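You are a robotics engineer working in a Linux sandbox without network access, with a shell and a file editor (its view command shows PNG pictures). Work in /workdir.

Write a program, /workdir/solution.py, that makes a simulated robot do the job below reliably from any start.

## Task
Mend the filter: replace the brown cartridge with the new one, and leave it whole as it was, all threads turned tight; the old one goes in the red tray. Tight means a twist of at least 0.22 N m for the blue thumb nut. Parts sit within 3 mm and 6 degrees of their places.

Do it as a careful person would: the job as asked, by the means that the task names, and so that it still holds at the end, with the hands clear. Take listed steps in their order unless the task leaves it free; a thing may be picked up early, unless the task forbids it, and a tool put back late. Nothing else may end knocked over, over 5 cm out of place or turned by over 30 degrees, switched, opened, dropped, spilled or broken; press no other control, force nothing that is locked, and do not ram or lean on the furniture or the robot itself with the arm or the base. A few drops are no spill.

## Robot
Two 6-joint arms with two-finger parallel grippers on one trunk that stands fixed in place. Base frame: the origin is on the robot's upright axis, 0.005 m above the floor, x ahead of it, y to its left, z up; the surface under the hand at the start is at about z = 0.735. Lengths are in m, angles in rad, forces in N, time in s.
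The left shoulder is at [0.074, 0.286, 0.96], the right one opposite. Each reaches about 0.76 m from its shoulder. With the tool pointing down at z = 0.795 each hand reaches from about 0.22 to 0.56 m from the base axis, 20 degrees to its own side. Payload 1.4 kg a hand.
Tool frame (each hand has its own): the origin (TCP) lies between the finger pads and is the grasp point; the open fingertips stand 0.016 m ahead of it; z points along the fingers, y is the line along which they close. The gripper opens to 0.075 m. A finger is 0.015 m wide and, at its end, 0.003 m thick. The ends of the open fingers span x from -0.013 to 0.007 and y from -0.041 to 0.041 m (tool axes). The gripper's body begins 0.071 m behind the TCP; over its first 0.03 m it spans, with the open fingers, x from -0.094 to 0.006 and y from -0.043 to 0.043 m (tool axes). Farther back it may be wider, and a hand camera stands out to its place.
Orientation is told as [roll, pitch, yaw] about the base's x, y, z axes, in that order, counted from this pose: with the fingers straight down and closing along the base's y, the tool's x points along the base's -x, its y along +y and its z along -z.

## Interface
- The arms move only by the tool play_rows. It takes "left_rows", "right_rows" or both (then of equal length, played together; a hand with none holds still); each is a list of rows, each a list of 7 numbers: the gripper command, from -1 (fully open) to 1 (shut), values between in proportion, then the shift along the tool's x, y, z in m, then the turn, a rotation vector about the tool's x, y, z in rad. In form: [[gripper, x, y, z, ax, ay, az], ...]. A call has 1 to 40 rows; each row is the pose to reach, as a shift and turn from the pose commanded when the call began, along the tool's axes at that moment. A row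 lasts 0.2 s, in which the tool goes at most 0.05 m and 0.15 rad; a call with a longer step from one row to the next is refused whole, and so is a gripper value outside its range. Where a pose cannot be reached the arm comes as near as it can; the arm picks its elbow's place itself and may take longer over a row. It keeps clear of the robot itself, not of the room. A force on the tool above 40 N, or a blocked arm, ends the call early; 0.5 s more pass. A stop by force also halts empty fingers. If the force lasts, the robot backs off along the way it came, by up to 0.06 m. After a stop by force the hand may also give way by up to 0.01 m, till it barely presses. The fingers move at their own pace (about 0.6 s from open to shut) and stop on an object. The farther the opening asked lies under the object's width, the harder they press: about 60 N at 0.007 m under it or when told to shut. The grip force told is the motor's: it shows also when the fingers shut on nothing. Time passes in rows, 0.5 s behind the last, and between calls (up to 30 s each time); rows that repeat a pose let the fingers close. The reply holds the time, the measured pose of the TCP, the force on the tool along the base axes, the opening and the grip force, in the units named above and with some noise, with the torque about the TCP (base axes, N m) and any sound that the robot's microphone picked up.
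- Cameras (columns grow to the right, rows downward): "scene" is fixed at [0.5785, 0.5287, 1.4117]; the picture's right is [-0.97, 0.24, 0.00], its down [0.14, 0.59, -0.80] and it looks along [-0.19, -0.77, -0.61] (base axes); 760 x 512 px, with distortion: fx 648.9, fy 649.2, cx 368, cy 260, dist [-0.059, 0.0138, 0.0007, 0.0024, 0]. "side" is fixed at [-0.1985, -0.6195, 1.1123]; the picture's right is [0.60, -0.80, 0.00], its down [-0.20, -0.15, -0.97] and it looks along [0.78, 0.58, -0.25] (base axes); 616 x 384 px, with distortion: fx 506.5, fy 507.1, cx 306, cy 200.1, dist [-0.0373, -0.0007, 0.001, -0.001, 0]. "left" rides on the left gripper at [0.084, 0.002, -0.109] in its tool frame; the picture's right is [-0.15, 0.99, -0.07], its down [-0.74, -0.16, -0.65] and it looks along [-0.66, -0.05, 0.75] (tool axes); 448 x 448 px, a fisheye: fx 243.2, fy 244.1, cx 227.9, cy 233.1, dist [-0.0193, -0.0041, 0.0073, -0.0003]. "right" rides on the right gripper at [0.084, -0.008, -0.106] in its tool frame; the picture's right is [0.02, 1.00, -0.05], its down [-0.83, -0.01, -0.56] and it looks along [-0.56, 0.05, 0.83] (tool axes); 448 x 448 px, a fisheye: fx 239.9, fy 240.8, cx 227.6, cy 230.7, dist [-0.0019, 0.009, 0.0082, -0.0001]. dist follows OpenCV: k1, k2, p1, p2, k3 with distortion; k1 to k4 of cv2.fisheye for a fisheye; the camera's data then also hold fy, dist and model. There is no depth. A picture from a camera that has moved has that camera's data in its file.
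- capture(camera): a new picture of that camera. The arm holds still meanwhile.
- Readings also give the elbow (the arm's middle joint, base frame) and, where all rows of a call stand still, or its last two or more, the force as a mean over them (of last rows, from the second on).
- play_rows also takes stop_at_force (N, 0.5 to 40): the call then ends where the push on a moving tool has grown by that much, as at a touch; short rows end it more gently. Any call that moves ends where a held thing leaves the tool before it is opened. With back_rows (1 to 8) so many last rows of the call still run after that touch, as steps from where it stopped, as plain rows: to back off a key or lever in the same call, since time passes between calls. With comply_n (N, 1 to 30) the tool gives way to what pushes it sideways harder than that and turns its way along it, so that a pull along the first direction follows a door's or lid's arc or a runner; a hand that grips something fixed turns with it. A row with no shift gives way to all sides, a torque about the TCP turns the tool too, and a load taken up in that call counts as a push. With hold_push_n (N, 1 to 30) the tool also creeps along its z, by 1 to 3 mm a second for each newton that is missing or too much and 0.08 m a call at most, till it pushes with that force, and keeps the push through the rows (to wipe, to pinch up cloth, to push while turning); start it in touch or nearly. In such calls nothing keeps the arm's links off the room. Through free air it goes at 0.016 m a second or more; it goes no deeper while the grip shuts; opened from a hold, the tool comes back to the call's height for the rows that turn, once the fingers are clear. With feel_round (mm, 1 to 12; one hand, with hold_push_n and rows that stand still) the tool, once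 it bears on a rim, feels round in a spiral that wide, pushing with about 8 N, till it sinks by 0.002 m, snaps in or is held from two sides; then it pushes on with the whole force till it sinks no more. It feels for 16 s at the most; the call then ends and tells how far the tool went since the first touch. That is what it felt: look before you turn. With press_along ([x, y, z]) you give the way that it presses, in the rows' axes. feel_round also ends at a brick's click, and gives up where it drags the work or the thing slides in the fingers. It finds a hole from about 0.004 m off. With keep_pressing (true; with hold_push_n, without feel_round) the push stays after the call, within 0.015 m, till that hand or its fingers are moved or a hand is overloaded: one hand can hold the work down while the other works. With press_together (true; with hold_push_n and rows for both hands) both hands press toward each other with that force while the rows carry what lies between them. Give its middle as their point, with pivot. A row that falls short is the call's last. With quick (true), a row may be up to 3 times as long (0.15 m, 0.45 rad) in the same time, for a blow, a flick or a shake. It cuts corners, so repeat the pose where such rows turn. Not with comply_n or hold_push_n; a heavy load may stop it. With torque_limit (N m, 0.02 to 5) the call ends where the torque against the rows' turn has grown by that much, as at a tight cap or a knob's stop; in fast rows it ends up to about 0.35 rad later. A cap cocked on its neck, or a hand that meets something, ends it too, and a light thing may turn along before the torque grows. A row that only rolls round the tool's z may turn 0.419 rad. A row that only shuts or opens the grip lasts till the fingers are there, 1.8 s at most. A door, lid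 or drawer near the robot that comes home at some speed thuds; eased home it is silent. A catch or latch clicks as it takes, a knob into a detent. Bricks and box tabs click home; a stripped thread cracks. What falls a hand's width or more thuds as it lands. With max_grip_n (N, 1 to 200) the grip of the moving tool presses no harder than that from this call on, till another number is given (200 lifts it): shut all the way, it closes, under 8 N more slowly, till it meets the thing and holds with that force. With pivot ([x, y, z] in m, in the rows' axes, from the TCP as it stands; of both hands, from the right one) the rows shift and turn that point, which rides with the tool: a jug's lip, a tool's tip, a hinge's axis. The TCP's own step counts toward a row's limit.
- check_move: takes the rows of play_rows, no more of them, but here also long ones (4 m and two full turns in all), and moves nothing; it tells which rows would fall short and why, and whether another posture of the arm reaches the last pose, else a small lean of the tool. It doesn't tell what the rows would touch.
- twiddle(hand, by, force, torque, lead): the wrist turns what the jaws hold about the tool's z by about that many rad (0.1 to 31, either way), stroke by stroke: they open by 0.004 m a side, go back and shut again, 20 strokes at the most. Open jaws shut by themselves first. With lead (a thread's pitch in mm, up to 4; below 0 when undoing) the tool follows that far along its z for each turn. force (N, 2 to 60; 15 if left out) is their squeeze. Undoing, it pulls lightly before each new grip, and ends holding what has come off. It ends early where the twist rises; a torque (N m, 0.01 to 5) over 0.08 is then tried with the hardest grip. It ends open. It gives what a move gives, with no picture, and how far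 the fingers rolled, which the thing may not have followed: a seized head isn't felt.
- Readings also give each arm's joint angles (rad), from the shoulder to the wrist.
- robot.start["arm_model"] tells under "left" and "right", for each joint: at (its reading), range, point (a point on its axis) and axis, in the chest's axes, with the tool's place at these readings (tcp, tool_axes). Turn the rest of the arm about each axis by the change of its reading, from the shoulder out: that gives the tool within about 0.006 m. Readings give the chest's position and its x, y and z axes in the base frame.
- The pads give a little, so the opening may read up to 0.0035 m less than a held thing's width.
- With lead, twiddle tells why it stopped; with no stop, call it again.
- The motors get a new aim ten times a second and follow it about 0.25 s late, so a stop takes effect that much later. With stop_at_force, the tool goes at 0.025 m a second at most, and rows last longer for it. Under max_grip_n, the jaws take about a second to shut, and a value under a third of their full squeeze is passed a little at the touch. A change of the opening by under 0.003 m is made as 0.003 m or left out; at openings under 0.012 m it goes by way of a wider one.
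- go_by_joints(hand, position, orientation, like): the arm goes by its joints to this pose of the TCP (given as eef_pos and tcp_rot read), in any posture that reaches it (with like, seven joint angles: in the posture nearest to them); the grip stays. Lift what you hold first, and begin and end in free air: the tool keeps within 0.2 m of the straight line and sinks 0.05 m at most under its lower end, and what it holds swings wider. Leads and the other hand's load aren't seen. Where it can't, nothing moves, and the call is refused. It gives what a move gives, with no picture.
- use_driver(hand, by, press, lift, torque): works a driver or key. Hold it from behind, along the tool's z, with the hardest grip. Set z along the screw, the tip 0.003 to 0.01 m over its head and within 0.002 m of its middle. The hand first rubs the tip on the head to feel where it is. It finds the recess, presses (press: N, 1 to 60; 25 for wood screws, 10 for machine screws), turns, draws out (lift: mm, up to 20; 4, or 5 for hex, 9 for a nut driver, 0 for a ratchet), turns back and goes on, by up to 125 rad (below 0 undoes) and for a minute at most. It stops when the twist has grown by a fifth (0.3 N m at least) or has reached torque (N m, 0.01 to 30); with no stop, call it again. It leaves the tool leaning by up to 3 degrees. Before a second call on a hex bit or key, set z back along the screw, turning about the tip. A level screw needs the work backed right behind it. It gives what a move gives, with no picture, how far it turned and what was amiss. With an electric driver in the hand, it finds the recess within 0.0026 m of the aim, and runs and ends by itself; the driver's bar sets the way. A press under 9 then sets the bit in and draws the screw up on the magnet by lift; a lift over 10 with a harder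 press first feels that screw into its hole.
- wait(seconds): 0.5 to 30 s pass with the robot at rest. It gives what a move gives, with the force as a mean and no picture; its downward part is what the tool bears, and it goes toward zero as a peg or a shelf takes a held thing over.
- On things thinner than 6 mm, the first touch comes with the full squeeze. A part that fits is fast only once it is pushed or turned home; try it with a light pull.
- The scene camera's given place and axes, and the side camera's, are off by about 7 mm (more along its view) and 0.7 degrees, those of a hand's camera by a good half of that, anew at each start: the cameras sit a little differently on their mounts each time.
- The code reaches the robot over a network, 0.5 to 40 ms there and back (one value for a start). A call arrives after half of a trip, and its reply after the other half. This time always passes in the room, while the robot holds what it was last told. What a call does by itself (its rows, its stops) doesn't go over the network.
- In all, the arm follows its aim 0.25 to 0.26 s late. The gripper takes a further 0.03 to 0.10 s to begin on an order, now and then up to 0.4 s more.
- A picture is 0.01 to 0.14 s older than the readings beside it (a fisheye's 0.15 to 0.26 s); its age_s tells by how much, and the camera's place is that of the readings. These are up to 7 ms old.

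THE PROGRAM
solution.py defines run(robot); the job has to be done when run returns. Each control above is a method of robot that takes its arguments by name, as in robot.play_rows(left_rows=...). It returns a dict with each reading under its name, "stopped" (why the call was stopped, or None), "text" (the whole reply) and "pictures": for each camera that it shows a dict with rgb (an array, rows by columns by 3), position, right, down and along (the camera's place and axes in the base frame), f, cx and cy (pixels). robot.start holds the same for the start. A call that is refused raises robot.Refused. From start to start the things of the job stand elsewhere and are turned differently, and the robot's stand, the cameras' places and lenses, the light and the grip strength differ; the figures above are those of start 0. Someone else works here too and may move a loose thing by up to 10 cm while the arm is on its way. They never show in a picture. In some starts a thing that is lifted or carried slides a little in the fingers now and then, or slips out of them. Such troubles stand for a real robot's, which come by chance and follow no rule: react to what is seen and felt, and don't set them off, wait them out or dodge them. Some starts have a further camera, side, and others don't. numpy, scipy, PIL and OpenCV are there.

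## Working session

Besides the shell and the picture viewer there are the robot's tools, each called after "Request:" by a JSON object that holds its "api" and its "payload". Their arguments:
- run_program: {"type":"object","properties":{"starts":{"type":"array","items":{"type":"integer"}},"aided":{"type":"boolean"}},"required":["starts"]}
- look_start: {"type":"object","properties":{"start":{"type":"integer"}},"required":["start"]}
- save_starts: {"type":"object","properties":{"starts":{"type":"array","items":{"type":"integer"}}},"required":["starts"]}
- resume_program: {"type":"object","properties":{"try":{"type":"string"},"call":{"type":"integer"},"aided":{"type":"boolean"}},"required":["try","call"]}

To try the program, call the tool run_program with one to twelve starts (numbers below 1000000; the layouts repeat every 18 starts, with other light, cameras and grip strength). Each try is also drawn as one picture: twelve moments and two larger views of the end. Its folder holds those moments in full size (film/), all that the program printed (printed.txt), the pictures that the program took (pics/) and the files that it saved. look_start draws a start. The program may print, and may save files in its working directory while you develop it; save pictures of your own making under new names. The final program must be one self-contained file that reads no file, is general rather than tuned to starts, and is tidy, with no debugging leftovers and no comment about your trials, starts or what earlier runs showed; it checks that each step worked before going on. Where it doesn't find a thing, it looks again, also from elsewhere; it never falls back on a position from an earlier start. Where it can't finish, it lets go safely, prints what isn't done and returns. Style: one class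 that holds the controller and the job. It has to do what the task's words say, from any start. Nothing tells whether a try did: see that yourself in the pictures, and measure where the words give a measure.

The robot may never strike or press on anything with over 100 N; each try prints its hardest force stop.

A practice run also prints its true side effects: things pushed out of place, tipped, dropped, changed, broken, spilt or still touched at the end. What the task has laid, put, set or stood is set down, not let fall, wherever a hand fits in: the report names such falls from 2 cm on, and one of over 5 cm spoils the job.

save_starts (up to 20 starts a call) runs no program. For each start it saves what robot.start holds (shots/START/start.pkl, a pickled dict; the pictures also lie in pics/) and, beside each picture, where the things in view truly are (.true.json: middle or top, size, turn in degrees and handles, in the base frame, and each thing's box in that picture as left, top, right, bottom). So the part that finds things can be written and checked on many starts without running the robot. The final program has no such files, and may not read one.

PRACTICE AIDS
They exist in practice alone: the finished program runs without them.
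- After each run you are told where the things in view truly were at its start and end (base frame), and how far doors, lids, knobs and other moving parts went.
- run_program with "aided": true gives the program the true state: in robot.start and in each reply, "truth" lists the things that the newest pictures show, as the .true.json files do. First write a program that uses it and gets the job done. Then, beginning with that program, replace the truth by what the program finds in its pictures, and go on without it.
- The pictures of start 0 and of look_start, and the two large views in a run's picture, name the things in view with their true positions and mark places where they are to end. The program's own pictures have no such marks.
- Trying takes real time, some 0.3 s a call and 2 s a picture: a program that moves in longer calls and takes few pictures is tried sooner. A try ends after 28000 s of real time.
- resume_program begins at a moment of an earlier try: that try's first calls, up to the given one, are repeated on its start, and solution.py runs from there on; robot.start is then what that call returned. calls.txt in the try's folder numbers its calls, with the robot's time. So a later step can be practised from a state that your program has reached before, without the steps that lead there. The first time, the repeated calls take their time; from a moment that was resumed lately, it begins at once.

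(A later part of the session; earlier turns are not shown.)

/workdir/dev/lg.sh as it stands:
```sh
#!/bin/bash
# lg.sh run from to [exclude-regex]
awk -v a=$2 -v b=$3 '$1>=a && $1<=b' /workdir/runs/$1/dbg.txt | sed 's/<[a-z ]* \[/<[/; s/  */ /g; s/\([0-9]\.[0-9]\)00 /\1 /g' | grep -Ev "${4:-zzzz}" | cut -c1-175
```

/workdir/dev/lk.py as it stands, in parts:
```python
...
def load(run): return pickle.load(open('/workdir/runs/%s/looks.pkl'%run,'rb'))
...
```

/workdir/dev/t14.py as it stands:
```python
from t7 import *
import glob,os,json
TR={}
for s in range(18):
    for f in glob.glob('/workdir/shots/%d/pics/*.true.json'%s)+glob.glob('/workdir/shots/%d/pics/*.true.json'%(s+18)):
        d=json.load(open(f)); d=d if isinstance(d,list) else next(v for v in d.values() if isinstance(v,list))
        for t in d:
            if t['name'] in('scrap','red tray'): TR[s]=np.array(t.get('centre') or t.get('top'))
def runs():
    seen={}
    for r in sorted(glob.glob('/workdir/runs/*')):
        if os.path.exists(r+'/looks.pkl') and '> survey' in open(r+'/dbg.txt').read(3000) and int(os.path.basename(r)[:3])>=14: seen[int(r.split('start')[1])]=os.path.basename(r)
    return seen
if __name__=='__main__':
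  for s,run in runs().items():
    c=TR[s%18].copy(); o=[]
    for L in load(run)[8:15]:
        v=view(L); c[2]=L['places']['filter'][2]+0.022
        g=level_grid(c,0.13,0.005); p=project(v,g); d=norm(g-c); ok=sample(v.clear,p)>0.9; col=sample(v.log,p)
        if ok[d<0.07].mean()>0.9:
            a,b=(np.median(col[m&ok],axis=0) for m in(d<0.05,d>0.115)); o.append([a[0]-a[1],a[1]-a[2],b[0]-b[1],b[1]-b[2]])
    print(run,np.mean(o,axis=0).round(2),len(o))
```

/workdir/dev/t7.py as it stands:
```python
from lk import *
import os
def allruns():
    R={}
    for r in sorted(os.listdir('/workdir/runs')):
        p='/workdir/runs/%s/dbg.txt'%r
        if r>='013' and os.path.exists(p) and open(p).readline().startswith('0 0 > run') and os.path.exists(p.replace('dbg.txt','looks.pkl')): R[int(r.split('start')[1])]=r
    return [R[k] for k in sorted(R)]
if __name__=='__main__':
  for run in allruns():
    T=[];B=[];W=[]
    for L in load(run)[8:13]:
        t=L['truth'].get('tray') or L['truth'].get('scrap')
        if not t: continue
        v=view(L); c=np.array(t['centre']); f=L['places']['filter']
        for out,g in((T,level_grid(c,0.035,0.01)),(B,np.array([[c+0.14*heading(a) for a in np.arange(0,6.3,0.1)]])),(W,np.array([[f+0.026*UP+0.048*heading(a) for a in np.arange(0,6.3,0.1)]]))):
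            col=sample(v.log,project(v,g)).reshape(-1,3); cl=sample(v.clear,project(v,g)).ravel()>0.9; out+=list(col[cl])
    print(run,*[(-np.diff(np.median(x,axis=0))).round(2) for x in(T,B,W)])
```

```bash
cd /workdir && dev/lg.sh 026_start115 535 590 'watch|set_jaws|over_rod' | grep -v "^5[45][6-9].*play\|^55.*play" | cut -c1-150; python3 dev/lk.py 026_start115 4 1.1 80,60,380,360 532 535 538 562 578 585 588 595
```

```text
535 604 spot filter p=[521.7 354.9 718.5] q=0.909 s=0.881 tilt[-0.4 -0.1] 
536 604 spot filter p=[521.5 354.9 718.6] q=0.893 s=0.891 tilt[-0.3 -0.1] 
537 606 .play 7 [521.3 354.5 897.3] w 56.7 F [0.4, -0.5, -0.6] Mz -0.010
538 606 spot filter p=[519.7 356.8 719.4] q=0.854 s=0.877 tilt[0.4 -0.4] 
539 607 .play 4 [521.1 356.5 897.6] w 56.7 F [0.5, -0.7, 0.0] Mz 0.010
540 607 spot filter p=[519.1 358.9 720.0] q=0.839 s=0.877 tilt[0.5 -0.3] 
541 608 .play 5 [520.2 359.9 883.7] w 56.7 F [1.5, -0.8, 1.4] Mz 0.050
542 608 spot filter p=[518.3 359.4 719.6] q=0.913 s=0.879 tilt[0.3 -0.4] 
543 610 .play 4 [517.2 360.7 876.3] w 56.7 F [2.1, -0.6, 1.0] Mz -0.010
544 610 spot filter p=[517.4 359.2 719.5] q=0.935 s=0.872 tilt[0.1 -0.5] 
545 611 .play 4 [513.6 360.8 874.6] w 56.7 F [1.7, -0.5, 0.3] Mz 0.050
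545 611 > lower [511.7 360.8 874.6] M 0.037
560 622 .play 1 [511.0 360.9 848.7] miss [-0.7 0.1 4.2] [0.8 -0.1 -0.2] w 56.7 F [2.6, -1.1, 4.4] Mz 0.000
561 623 .play 1 [511.1 361.0 849.1] miss [-0.6 0.2 6.5] [0.8 -0.3 -0.2] w 56.7 F [4.1, -0.3, 5.8] Mz -0.020
561 623 < lower True
562 623 spot filter p=[517.4 358.5 719.6] q=0.846 s=0.778 tilt[0.3 -0.3] 
562 623 > rub [511.7 360.5 841.4] M 0.003
563 629 .play 29 [510.9 361.6 848.9] w 56.7 F [4.6, -2.1, 3.8] Mz 0.000
563 629 > lower [511.7 360.5 848.9] M 0.012
564 630 .play 1 [510.6 361.5 849.0] miss [-1.2 1.0 2.1] [0.6 -0.5 -0.1] w 56.7 F [3.7, -2.4, 2.2] Mz 0.020
565 630 .play 1 [510.7 361.4 848.8] miss [-1.1 0.9 3.9] [0.6 -0.5 -0.1] w 56.7 F [2.3, -1.3, 3.4] Mz -0.030
566 631 .play 1 [510.9 361.3 848.6] miss [-0.9 0.8 5.7] [0.6 -0.5 -0.1] w 56.7 F [1.7, -0.8, 4.3] Mz -0.030
566 631 < lower True
567 631 spot filter p=[516.9 358.5 719.2] q=0.855 s=0.756 tilt[0.4 -0.2] 
567 631 > rub [511.3 360.6 840.9] M 0.004
568 638 .play 29 [510.0 361.6 848.9] w 56.7 F [0.4, -2.1, 1.4] Mz 0.000
568 638 > lower [511.3 360.6 848.9] M 0.012
569 638 .play 1 [510.0 361.6 849.0] miss [-1.3 1.1 2.1] [0.4 -0.8 -0.2] w 56.7 F [2.6, -1.6, 1.5] Mz -0.010
570 639 .play 1 [510.2 361.5 848.9] miss [-1.1 1.0 4.0] [0.3 -0.8 -0.2] w 56.7 F [1.5, -1.6, 1.0] Mz -0.040
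571 640 .play 1 [510.4 361.3 848.8] miss [-0.8 0.8 5.9] [0.4 -0.9 -0.2] w 56.7 F [1.2, -1.1, 4.6] Mz -0.060
571 640 < lower True
572 640 spot filter p=[516.6 358.8 719.4] q=0.848 s=0.749 tilt[0.4 -0.4] 
572 640 > lift
573 642 .play 7 [509.8 360.9 849.5] w 56.7 F [2.5, -1.3, -1.5] Mz 0.010
574 647 .play 23 [498.9 361.6 969.9] w 56.7 F [-1.9, 0.3, -1.2] Mz -0.030
575 648 .play 5 [488.7 364.0 999.1] w 56.7 F [-0.1, -0.4, -0.6] Mz -0.020
576 650 .play 5 [510.8 361.3 1012.6] w 56.7 F [-2.1, -0.5, -2.8] Mz 0.040
577 651 .play 4 [510.4 360.3 995.6] w 56.7 F [3.3, 0.3, 0.5] Mz 0.040
578 651 spot filter p=[522.4 356.8 718.9] q=0.602 s=0.534 tilt[0.1 0.1] 
579 652 .play 4 [515.7 357.6 990.8] w 56.7 F [-2.4, 1.2, -1.3] Mz 0.010
580 652 spot filter p=[522.5 354.8 717.8] q=0.599 s=0.549 tilt[0.2 0.0] 
581 654 .play 4 [518.6 357.8 985.0] w 56.7 F [-0.8, 0.3, 0.3] Mz 0.000
582 654 spot filter p=[521.9 355.1 718.0] q=0.598 s=0.525 tilt[0.2 0.1] 
583 654 spot filter p=[521.8 355.1 718.3] q=0.589 s=0.514 tilt[0.1 0.1] 
584 656 .play 7 [518.4 356.8 935.9] w 56.7 F [2.6, -0.1, -0.3] Mz -0.060
585 656 spot filter None 
585 656 spot filter None 
586 658 .play 6 [519.2 357.0 1018.9] w 56.7 F [-2.9, -0.3, -1.7] Mz -0.030
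587 660 .play 8 [381.9 448.1 1016.6] w 56.7 F [2.2, 1.2, 0.7] Mz -0.050
588 660 spot filter p=[523.7 361.1 717.9] q=0.647 s=0.480 tilt[0.2 -0.3] 
589 664 .play 18 [501.2 374.9 935.2] w 56.4 F [-6.3, 0.9, -0.9] Mz -0.040
590 664 spot filter None 
590 664 spot filter None 
```

View /workdir/pics/o.png

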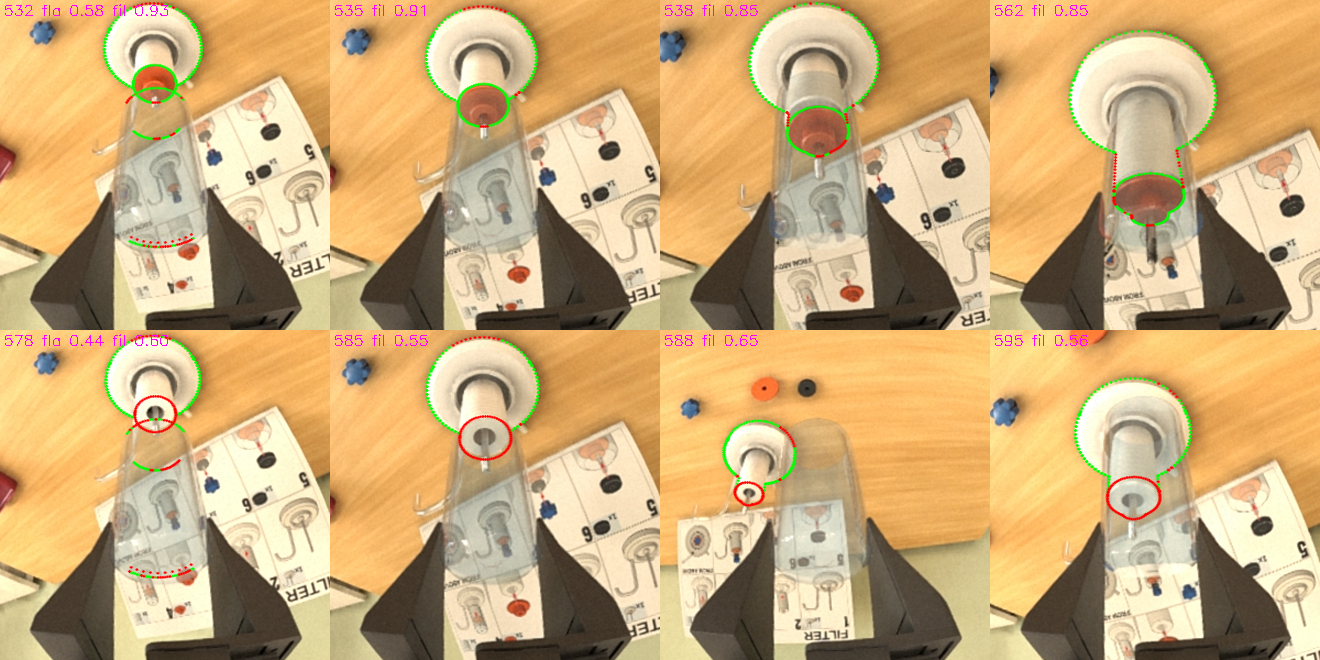

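```bash
cd /workdir/dev; cat > t24.py <<'E'
from t14 import *
np.set_printoptions(suppress=True,precision=1,linewidth=170)
def plays(run): return pickle.load(open('/workdir/runs/%s/plays.pkl'%run,'rb'))
if __name__=='__main__':
  for s,run in runs().items():
    if s<100: continue
    R=[[[],[]] for _ in range(6)]
    for n,side,b,aims,ang,touch,F in plays(run):
        if touch or len(aims)<4: continue
        d=aims[-1]-aims[max(0,len(aims)-5)]
        for j in range(6):
            if abs(d[j])>0.02: R[j][int(d[j]>0)].append(aims[-1][j]-ang[j])
    m=np.array([[np.median(x) for x in r] for r in R])*1000
    print(s,'play',(m[:,1]-m[:,0])/2,'offset',m.mean(axis=1))
  for n,side,b,aims,ang,touch,F in plays('026_start115'):
    if n in(534,537,539,541,543,573,574,575,576,577): print(n,ang*100,'moved',(ang-b[0])*1000,'lag',(aims[-1]-ang)*1000)
E
python3 t24.py
```

```text
100 play [ 2.9 11.4  7.2  5.5  6.2  5.5] offset [-0.3  0.4  0.8  0.7  0.  -2. ]
101 play [4.1 9.4 6.8 4.9 4.9 5.9] offset [-0.7 -0.5  0.3  0.   1.1  0.2]
102 play [5.5 9.2 6.8 5.8 7.3 7.3] offset [-0.7 -0.8 -2.6 -1.4  1.   0.6]
103 play [2.8 9.3 8.6 4.4 6.7 6.6] offset [-0.9  0.6 -1.6  1.1  1.5  0.9]
104 play [ 3.3 10.4  7.9  5.4  4.6  4.7] offset [-0.2  0.3 -0.1 -0.5  1.2  0.2]
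105 play [ 3.3 10.3  7.7  6.9 10.4  5.3] offset [-0.1 -1.5 -1.4  2.8  2.7 -0.8]
106 play [ 3.1 11.2 10.3  7.6  4.7  6.3] offset [-0.3 -0.1 -3.3  1.8  0.4  0.8]
107 play [ 2.6 10.5  7.3  3.8  5.2  5.6] offset [-0.4  0.1 -0.2  0.7  1.9  0.3]
108 play [ 4.1 10.9  7.1  4.9  7.3  6.7] offset [ 0.1  0.6 -0.4  0.5  0.2 -0.2]
109 play [ 2.2 10.8  7.3  4.4  6.7  6.3] offset [ 0.4 -0.6 -2.   1.1  1.  -1.1]
110 play [ 3.  10.9  7.4  5.3  8.2  5.3] offset [-0.1 -2.   1.2  0.1  1.4  0.1]
111 play [ 3.1 12.9  5.6  4.5  7.1  7.1] offset [-0.1 -2.2  1.3 -0.8  0.1 -0.2]
112 play [ 3.  10.4  6.2  4.   7.2  5.1] offset [ 0.  -0.8  0.6  1.   1.   0.1]
113 play [ 5.1 11.4  6.6  3.9  5.2  3.6] offset [ 0.  -0.8 -0.8  0.3 -0.1  0. ]
114 play [ 2.5 11.6  8.9  7.2  6.   8.2] offset [-0.2 -0.7 -1.2  1.8 -0.1  2. ]
115 play [ 4.4 10.5  8.4  7.9  7.2  7.5] offset [ 0.6 -2.8 -0.1  0.6  0.9  1. ]
116 play [3.5 9.5 4.8 4.5 5.8 5.8] offset [ 0.2  0.3  0.5  0.7  0.8 -0.5]
117 play [ 3.6 11.   8.1  5.7  7.1  5.5] offset [-0.8 -2.3 -0.4  0.4  2.   0.9]
120 play [4.7 8.8 6.1 3.6 8.6 7.8] offset [ 2.3 -0.  -0.2 -0.5 -1.5  1.1]
124 play [ 2.2 10.   6.8  4.1  4.   5.2] offset [-0.1 -0.8 -1.8  1.5 -1.   1. ]
126 play [ 4.  11.6  4.1  4.4  5.4  6.1] offset [-0.2  1.2  2.4 -0.2  0.8  0.5]
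127 play [ 2.9 10.1  7.4  4.   6.   5.8] offset [-0.2 -1.2 -1.5  0.7 -1.  -0. ]
128 play [ 3.1 11.1  6.6  3.5  5.   5.7] offset [-0.5 -1.7  1.9  0.8  0.7  1.3]
129 play [4.  9.8 6.  4.7 7.7 6.9] offset [ 0.9 -1.   1.1 -1.5 -0.3  1.1]
534 [ 15.1  57.9 120.3 103.6 -24.8 -51.5] moved [  -1.8  -30.2  229.  -211.3    2.6    8. ] lag [-2.5 -3.5  3.7  2.2  4.2  3.5]
537 [ 14.9  58.5 136.6  84.2 -26.1 -50.7] moved [  -2.7    6.8  163.  -193.6  -12.3    8.1] lag [-1.2 14.5 -1.  26.5 17.  -3.2]
539 [ 15.2  58.5 136.5  84.4 -25.9 -50.8] moved [ 3.6  0.  -1.1  1.3  1.7 -1.5] lag [  4.9  11.9  -9.   33.4  14.1 -11.2]
541 [ 15.9  59.3 140.9  79.2 -26.  -52.5] moved [  6.3   7.5  43.8 -51.3  -0.7 -16.7] lag [ 3.9 19.3 11.7 10.1 13.1  0.3]
543 [ 16.1  60.1 142.4  78.3 -25.8 -52.3] moved [ 2.3  7.6 15.4 -9.7  1.5  1.5] lag [ 2.8  8.8  2.7 22.8 11.2  3.7]
573 [ 15.9  61.  151.8  68.7 -24.7 -52.7] moved [-0.6 -0.6 -2.5  6.7 -0.  -0.2] lag [ -2.4 -14.2 -14.9  16.5  -4.    3.2]
574 [ 15.6  59.7 104.3 125.7 -22.3 -52.5] moved [  -3.6  -13.  -475.4  570.6   23.6    1.7] lag [  3.7 -33.8  23.4 -70.4 -27.5   1.4]
575 [ 15.3  69.6  75.5 152.4 -19.1 -51.7] moved [  -2.6   99.1 -288.2  267.2   32.5    8.1] lag [  5.7 -49.8  21.3 -64.6 -36.8  -6.8]
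576 [ 15.7  65.1  78.6 140.8 -23.8 -51.8] moved [   4.2  -44.7   31.  -116.9  -47.6   -0.8] lag [  6.5 -27.7  23.  -18.3 -16.7  -8. ]
577 [ 15.8  59.   96.  127.6 -24.6 -51.6] moved [   0.8  -61.2  174.3 -131.2   -7.3    1.7] lag [ 5.7 -6.   5.5 -4.5 -9.4 -9.6]
```

```bash
cd /workdir && python3 dev/lk.py 026_start115 6 2.2 180,80,290,340 526 532 535r 538r 544r 562r; ls runs/026_start115/film; dev/lg.sh 026_start115 545 561 | cut -c1-120
```

```text
00_0s.png
01_51s.png
02_86s.png
03_137s.png
04_214s.png
05_329s.png
06_451s.png
07_629s.png
08_778s.png
09_959s.png
10_1125s.png
11_1358s.png
545 611 .play 4 [513.6 360.8 874.6] w 56.7 F [1.7, -0.5, 0.3] Mz 0.050
545 611 > lower [511.7 360.8 874.6] M 0.037
546 612 .play 1 [512.3 361.6 872.6] miss [0.6 0.8 0.0] [0.2 -0.2 0.0] w 56.7 F [1.9, -1.0, 0.7] Mz -0.020
547 613 .play 1 [510.5 361.4 868.8] miss [-1.2 0.6 -1.7] [0.2 0.1 -0.0] w 56.7 F [3.0, -1.8, 0.2] Mz 0.010
548 613 .play 1 [510.4 361.4 868.2] miss [-1.2 0.6 -0.3] [0.2 0.2 -0.1] w 56.7 F [1.7, -0.7, -0.2] Mz -0.010
549 614 .play 1 [510.4 361.1 865.3] miss [-1.3 0.2 -1.2] [0.2 0.3 0.0] w 56.7 F [1.9, -1.1, -0.5] Mz -0.010
550 615 .play 1 [511.0 361.3 864.7] miss [-0.7 0.4 0.1] [0.5 0.3 0.2] w 56.7 F [3.4, -0.7, 2.5] Mz -0.010
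551 616 .play 1 [510.9 361.2 862.0] miss [-0.8 0.3 -0.6] [0.4 0.3 -0.1] w 56.7 F [2.1, -2.0, 0.6] Mz -0.030
552 616 .play 1 [510.7 361.2 860.1] miss [-1.0 0.3 -0.5] [0.5 0.3 -0.1] w 56.7 F [3.3, -1.6, 0.9] Mz 0.020
553 617 .play 1 [510.7 361.3 858.3] miss [-1.0 0.5 -0.2] [0.5 0.2 -0.1] w 56.7 F [3.1, -0.9, 0.2] Mz -0.020
554 618 .play 1 [510.6 360.7 856.1] miss [-1.1 -0.1 -0.5] [0.6 0.1 -0.2] w 56.7 F [3.7, -1.1, 0.4] Mz -0.020
555 618 .play 1 [510.5 360.6 854.9] miss [-1.1 -0.2 0.3] [0.8 0.1 -0.1] w 56.7 F [3.1, -1.4, -0.7] Mz 0.000
556 619 .play 1 [510.6 361.0 852.2] miss [-1.1 0.2 -0.4] [0.8 0.1 -0.1] w 56.7 F [2.1, -0.1, 0.4] Mz -0.040
557 620 .play 1 [510.8 361.1 851.6] miss [-0.9 0.3 1.0] [0.8 -0.1 -0.2] w 56.7 F [4.9, 0.9, 3.0] Mz 0.000
558 620 .play 1 [510.9 360.9 851.3] miss [-0.8 0.1 2.7] [0.8 -0.1 -0.2] w 56.7 F [2.1, 0.1, 3.3] Mz 0.040
559 621 .play 1 [510.9 361.0 848.8] miss [-0.8 0.2 2.3] [0.8 -0.1 -0.2] w 56.7 F [2.5, -0.9, 3.7] Mz 0.010
560 622 .play 1 [511.0 360.9 848.7] miss [-0.7 0.1 4.2] [0.8 -0.1 -0.2] w 56.7 F [2.6, -1.1, 4.4] Mz 0.000
561 623 .play 1 [511.1 361.0 849.1] miss [-0.6 0.2 6.5] [0.8 -0.3 -0.2] w 56.7 F [4.1, -0.3, 5.8] Mz -0.020
561 623 < lower True
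```

View /workdir/pics/o.png

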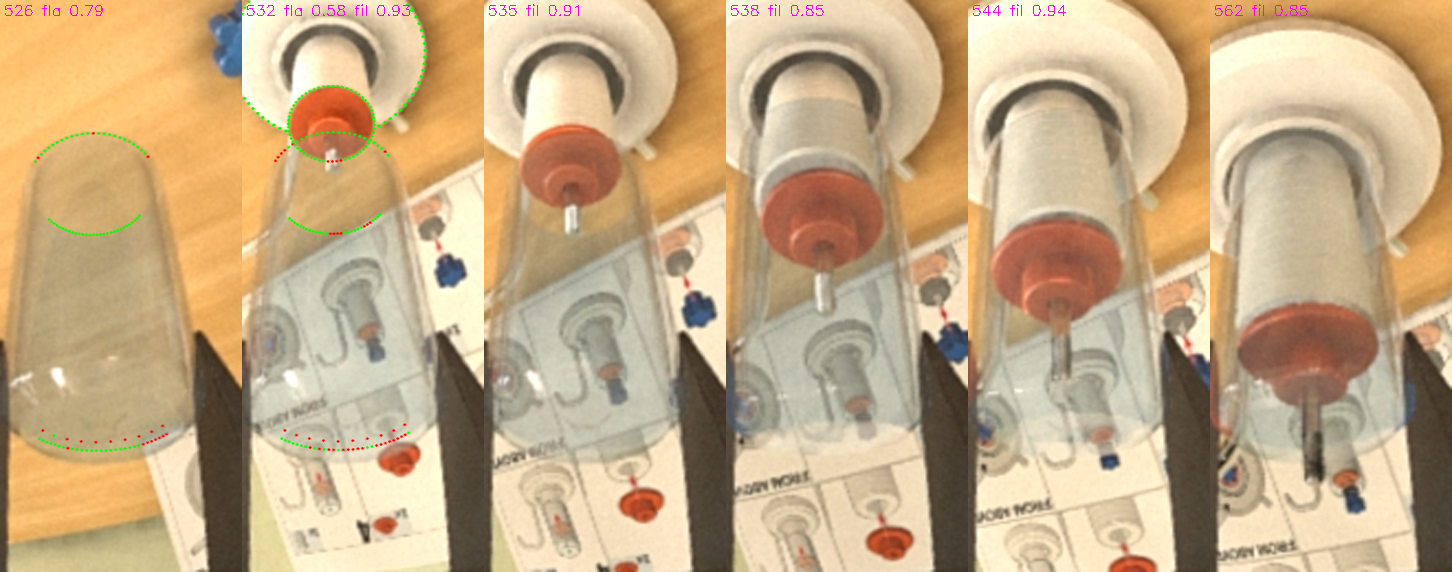

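```bash
cd /workdir && python3 -c "
import cv2,numpy as np
o=[]
for f in ('07_629s','04_214s'):
    im=cv2.imread('runs/026_start115/film/%s.png'%f); h,w=im.shape[:2]; print(im.shape)
    o.append(cv2.resize(im[int(h*.05):int(h*.55),int(w*.4):int(w*.8)],None,fx=2.2,fy=2.2,interpolation=cv2.INTER_CUBIC))
cv2.imwrite('pics/o.png',np.hstack(o))"; python3 - <<'E'
import json,glob
for s in range(18):
    o={}
    for f in glob.glob('/workdir/shots/%d/pics/*.true.json'%s)+glob.glob('/workdir/shots/%d/pics/*.true.json'%(s+18)):
        d=json.load(open(f)); d=d if isinstance(d,list) else next(v for v in d.values() if isinstance(v,list))
        for t in d: o[t['name']]=t
    l=o.get('leaflet'); print(s,o['clear flask'].get('centre'),l and {k:v for k,v in l.items() if k in('centre','size','yaw','tilt')})
E
grep SURVEY runs/026_start115/dbg.txt
```

```text
(400, 640, 3)
(400, 640, 3)
0 [0.459, -0.021, 0.815] None
1 [0.369, 0.224, 0.818] None
2 [0.435, 0.362, 0.81] None
3 [0.526, 0.311, 0.813] None
4 [0.454, 0.206, 0.819] {'centre': [0.71, 0.196, 0.872], 'size': [0.42, 0.193, 0.265], 'yaw': -84.0, 'tilt': 0}
5 [0.555, 0.258, 0.817] None
6 [0.403, 0.112, 0.812] None
7 [0.515, 0.347, 0.81] None
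8 [0.435, 0.307, 0.825] None
9 [0.458, 0.131, 0.822] None
10 [0.426, 0.221, 0.816] None
11 [0.514, 0.19, 0.825] None
12 [0.462, 0.34, 0.816] None
13 [0.475, 0.219, 0.811] None
14 [0.467, -0.059, 0.812] None
15 [0.426, 0.18, 0.814] None
16 [0.445, 0.184, 0.823] None
17 [0.43, 0.447, 0.814] None
24 40  SURVEY left spout 290.000 filter [522.3 357.6 717.8]  new cartridge [353.0 545.7 717.1]  tray [516.4 -64.9 717.8] 
```

View /workdir/pics/o.png

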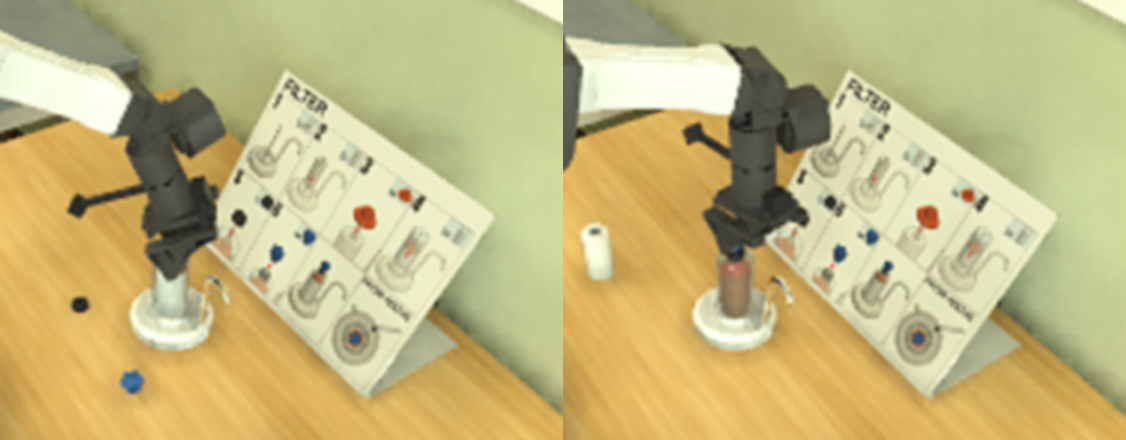

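```bash
cd /workdir && dev/lg.sh 026_start120 250 283 'set_jaws|\.play' | cut -c1-130 | head -40; python3 - <<'E'
import sys; sys.path.insert(0,'/workdir/dev')
from lk import *
print([L['n'] for L in load('026_start120') if 250<L['n']<290])
E
python3 dev/lk.py 026_start120 5 0.9 70,30,390,350 254:283r
```

```text
252 307 watch flask [22.6 -0.2 92.1] lean 16.134 
252 307 > park
252 307 > free_spot flask 0.282 [460.1 338.7 732.6]
252 307 < free_spot ([382.0 169.4 730.0] -0.385)
252 307 > stand [382.0 169.4 730.0] -0.385
255 314 STOPPED stopped in row 8 (left hand): the held thing left the tool; the commanded pose is now the measured one
256 315 ! stand RuntimeError('the flask slipped out of the fingers')
256 315 ! park RuntimeError('the flask slipped out of the fingers')
256 315 > recover flask
258 318 > seek flask
261 321 > spot_any . flask [383.7 167.7 732.6] 0.160
261 321 < spot_any p=[410.5 157.3 754.7] q=0.608 s=0.564 tilt[56.9 -6.3]
265 328 > spot_any . flask [464.2 151.3 732.6] 0.025
265 328 > spot_any . flask [460.1 338.7 758.6] 0.060
267 331 > spot_any . flask [383.7 167.7 732.6] 0.240
267 331 < spot_any p=[521.2 143.9 758.2] q=0.532 s=0.783 tilt[57.3 -0.1]
271 338 > spot_any . flask [575.2 143.8 732.6] 0.025
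271 338 > spot_any . flask [460.1 338.7 758.6] 0.060
271 338 < spot_any p=[474.1 283.8 785.7] q=0.553 s=0.625 tilt[-52.1 23.9]
275 344 > spot_any . flask [425.0 306.4 758.6] 0.025
277 350 > spot_any . flask [383.7 167.7 732.6] 0.320
277 350 > spot_any . flask [460.1 338.7 758.6] 0.060
279 357 > spot_any . flask [383.7 167.7 732.6] 0.400
279 357 < spot_any p=[524.5 136.1 755.8] q=0.582 s=0.622 tilt[56.6 -8.6]
283 367 > spot_any . flask [577.9 127.9 732.6] 0.025
283 367 > spot_any . flask [460.1 338.7 758.6] 0.060
283 367 ! seek RuntimeError('the flask is lost')
283 367 ! recover RuntimeError('the flask is lost')
283 367 > recover flask
[252, 261, 263, 265, 267, 269, 271, 273, 275, 277, 279, 281, 283, 287, 289]
```

View /workdir/pics/o.png

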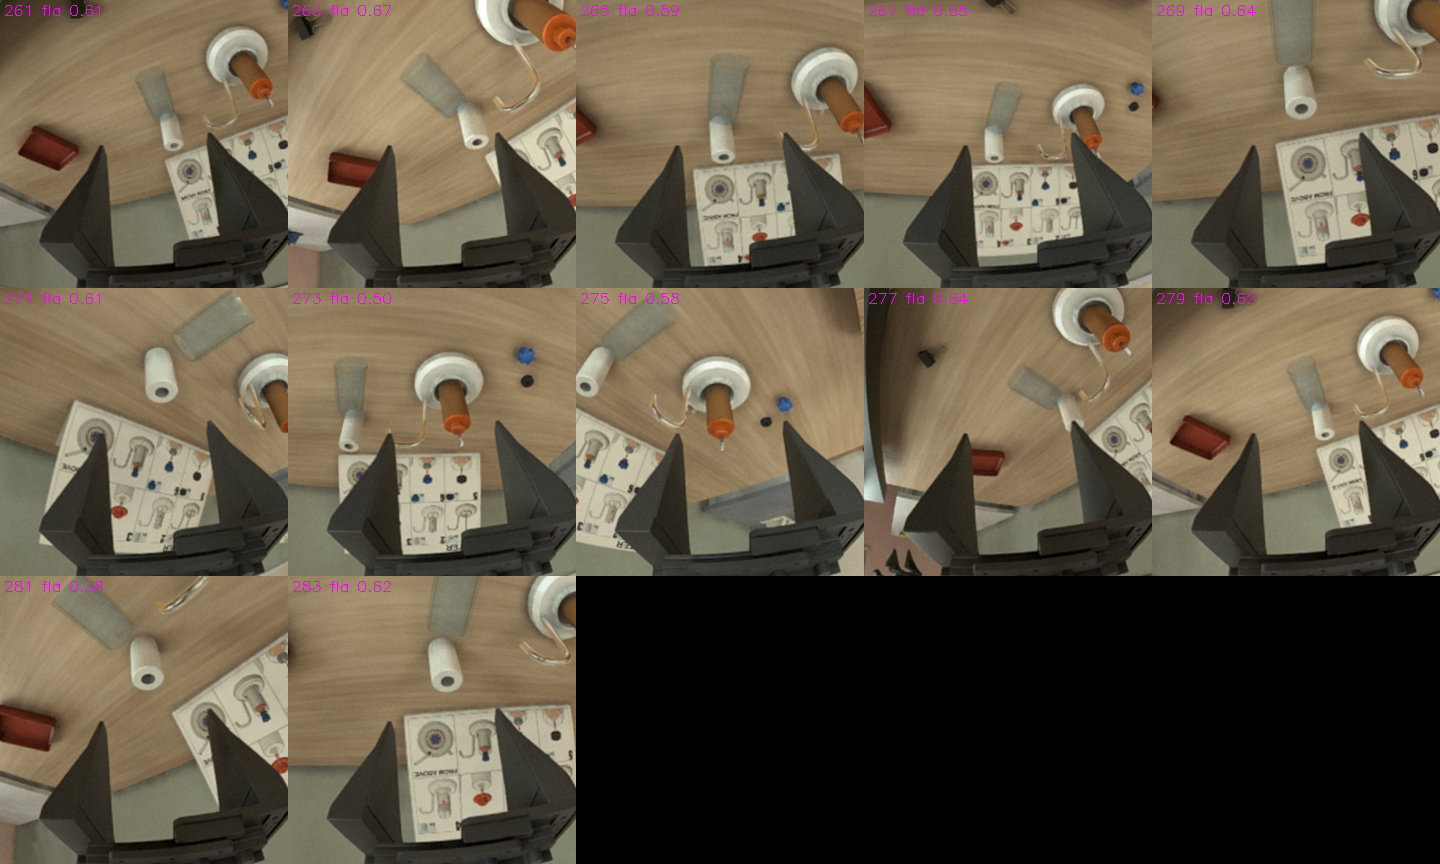

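```bash
cd /workdir && dev/lg.sh 026_start115 611 745 'spot filter|\.play [13-9]|\.play [0-9][0-9]|> spot_any|spot flask|> set_jaws|best_grip|seat_of' | cut -c1-110 | head -90; python3 dev/lk.py 026_start115 6 0.75 70,30,390,350 625:728
```

```text
611 692 ! thread_on Refused('row 1 steps farther than a row can; nothing moved')
611 692 ! mount Refused('row 1 steps farther than a row can; nothing moved')
611 692 > recover flask
611 692 > lift
613 699 < free_spot ([462.3 167.6 717.8] -0.318)
613 699 > stand [462.3 167.6 717.8] -0.318
617 705 watch flask [29.0 0.4 91.2] lean 21.358 
618 707 > lower [456.3 169.1 821.3] M 0.025
623 711 < lower True
623 711 > let_go
625 713 .play 2 [456.2 169.1 818.5] w 74.7 F [-0.1, -0.1, 0.4] Mz 0.010
626 715 > take flask [520.5 356.9 743.7]
629 720 > close_on flask -0.318 0.349 (0.022 0.008 0.000)
633 724 sight flask p=[456.0 168.4 718.8] q=0.510 s=0.653 tilt[0.0 -0.0] 
633 724 < close_on False
635 728 > close_on flask -0.321 0.349 (0.022 0.008 0.000)
639 732 sight flask p=[437.6 248.4 722.9] q=0.469 s=0.596 tilt[0.3 0.1] 
639 732 < close_on False
641 736 > close_on flask 0.388 0.349 (0.022 0.008 0.000)
645 741 sight flask p=[438.7 170.8 722.7] q=0.448 s=0.587 tilt[0.1 -0.1] 
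645 741 < close_on False
647 746 > close_on flask -0.852 0.349 (0.022 0.008 0.000)
651 750 sight flask p=[435.2 174.9 729.3] q=0.490 s=0.640 tilt[0.1 -0.1] 
651 750 < close_on False
651 750 ! take RuntimeError('the flask could not be gripped')
651 750 > recover flask
652 752 .play 2 [318.9 211.5 1025.1] w 74.7 F [1.3, 1.1, -0.8] Mz -0.040
653 753 > seek flask
655 755 < spot_any p=[536.9 149.2 738.5] q=0.753 s=0.869 tilt[-55.2 15.3]
659 761 < spot_any p=[533.7 143.8 738.0] q=0.811 s=0.827 tilt[-55.0 16.2] p=[533.2 149.8 740.1] q=0.724 s=0.80
659 761 SEEK flask [429.5 179.7 740.1] [96.1 -27.7 -0.0] 
659 761 > turn_over flask
661 767 > close_on flask -0.281 0.0 (0.045 0.025 0.012 0.000)
662 767 sight flask p=[426.2 180.4 741.4] q=0.842 s=0.894 tilt[54.5 -17.7] 
664 768 sight flask p=[424.5 178.3 744.8] q=0.733 s=0.875 tilt[54.5 -17.6] 
666 770 sight flask p=[424.0 178.7 745.9] q=0.723 s=0.903 tilt[54.7 -17.1] 
672 778 .play 2 [505.4 153.0 745.4] w 55.8 F [1.3, -0.3, 0.2] Mz 0.010
672 778 < close_on True
672 778 > lift
674 782 < free_spot ([452.3 497.6 717.8] 2.037)
677 797 > stand [452.3 497.6 717.8] 2.037
678 797 watch flask [31.3 -0.1 27.9] lean 0.0 
679 799 > lower [438.2 525.5 753.7] M 0.025
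684 802 < lower True
684 802 > let_go
686 804 .play 2 [440.7 526.0 750.3] w 74.7 F [0.4, 0.2, 0.4] Mz 0.000
687 806 > seek flask
690 814 < spot_any p=[491.8 451.9 736.0] q=0.940 s=0.995 tilt[-26.6 50.8]
694 820 < spot_any p=[484.9 449.3 745.2] q=0.705 s=0.983 tilt[-26.9 50.6] p=[486.1 453.3 738.5] q=0.972 s=0.97
694 820 SEEK flask [438.0 550.0 738.3] [44.5 -89.5 -0.2] 
694 820 > turn_over flask
696 828 > close_on flask -1.109 0.4 (0.045 0.025 0.012 0.000)
700 835 sight flask p=[521.8 528.0 737.9] q=0.853 s=0.826 tilt[37.1 -43.7] 
700 835 < close_on False
700 835 > seek flask
702 837 < spot_any p=[586.6 444.3 741.5] q=0.878 s=0.956 tilt[-38.1 42.8]
706 844 < spot_any p=[584.2 439.8 743.9] q=0.992 s=0.922 tilt[-37.4 43.4] p=[584.9 446.4 739.9] q=0.9 s=0.976 
706 844 SEEK flask [584.9 446.4 739.9] [-66.5 74.7 -0.1] 
706 844 > turn_over flask
708 851 > close_on flask -0.843 0.720 (0.045 0.025 0.012 0.000)
709 851 sight flask p=[578.8 437.7 748.3] q=0.674 s=0.653 tilt[-38.1 42.8] 
714 860 sight flask p=[588.3 444.9 737.6] q=0.817 s=0.991 tilt[-37.7 43.1] 
714 860 < close_on False
714 860 > seek flask
716 861 < spot_any p=[586.7 446.1 738.6] q=0.817 s=0.991 tilt[-37.5 43.3]
720 868 < spot_any p=[584.4 442.9 742.3] q=0.983 s=0.921 tilt[-37.9 42.9] p=[584.3 445.7 740.6] q=0.837 s=0.97
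720 868 SEEK flask [584.3 445.7 740.6] [-66.3 74.9 -0.2] 
720 868 > turn_over flask
722 875 > close_on flask -0.846 0.720 (0.045 0.025 0.012 0.000)
723 875 sight flask p=[578.3 438.4 748.8] q=0.665 s=0.650 tilt[-38.1 42.8] 
728 884 sight flask p=[587.1 444.6 738.8] q=0.852 s=0.993 tilt[-37.4 43.4] 
728 884 < close_on False
728 884 > seek flask
730 886 < spot_any p=[585.8 446.4 740.0] q=0.807 s=0.994 tilt[-38.0 42.9]
734 892 < spot_any p=[583.4 443.6 742.4] q=0.941 s=0.950 tilt[-38.2 42.7] p=[584.2 445.4 742.0] q=0.819 s=0.98
734 892 SEEK flask [584.2 445.4 742.0] [-67.1 74.2 0.0] 
734 892 > turn_over flask
736 899 > close_on flask -0.836 0.720 (0.045 0.025 0.012 0.000)
737 899 sight flask p=[578.6 437.7 748.2] q=0.685 s=0.675 tilt[-38.0 42.9] 
739 900 sight flask p=[578.1 437.6 751.4] q=0.565 s=0.589 tilt[-38.4 42.5] 
744 910 sight flask p=[590.0 444.4 737.1] q=0.859 s=0.990 tilt[-38.7 42.3] 
744 910 < close_on False
744 910 > seek flask
```

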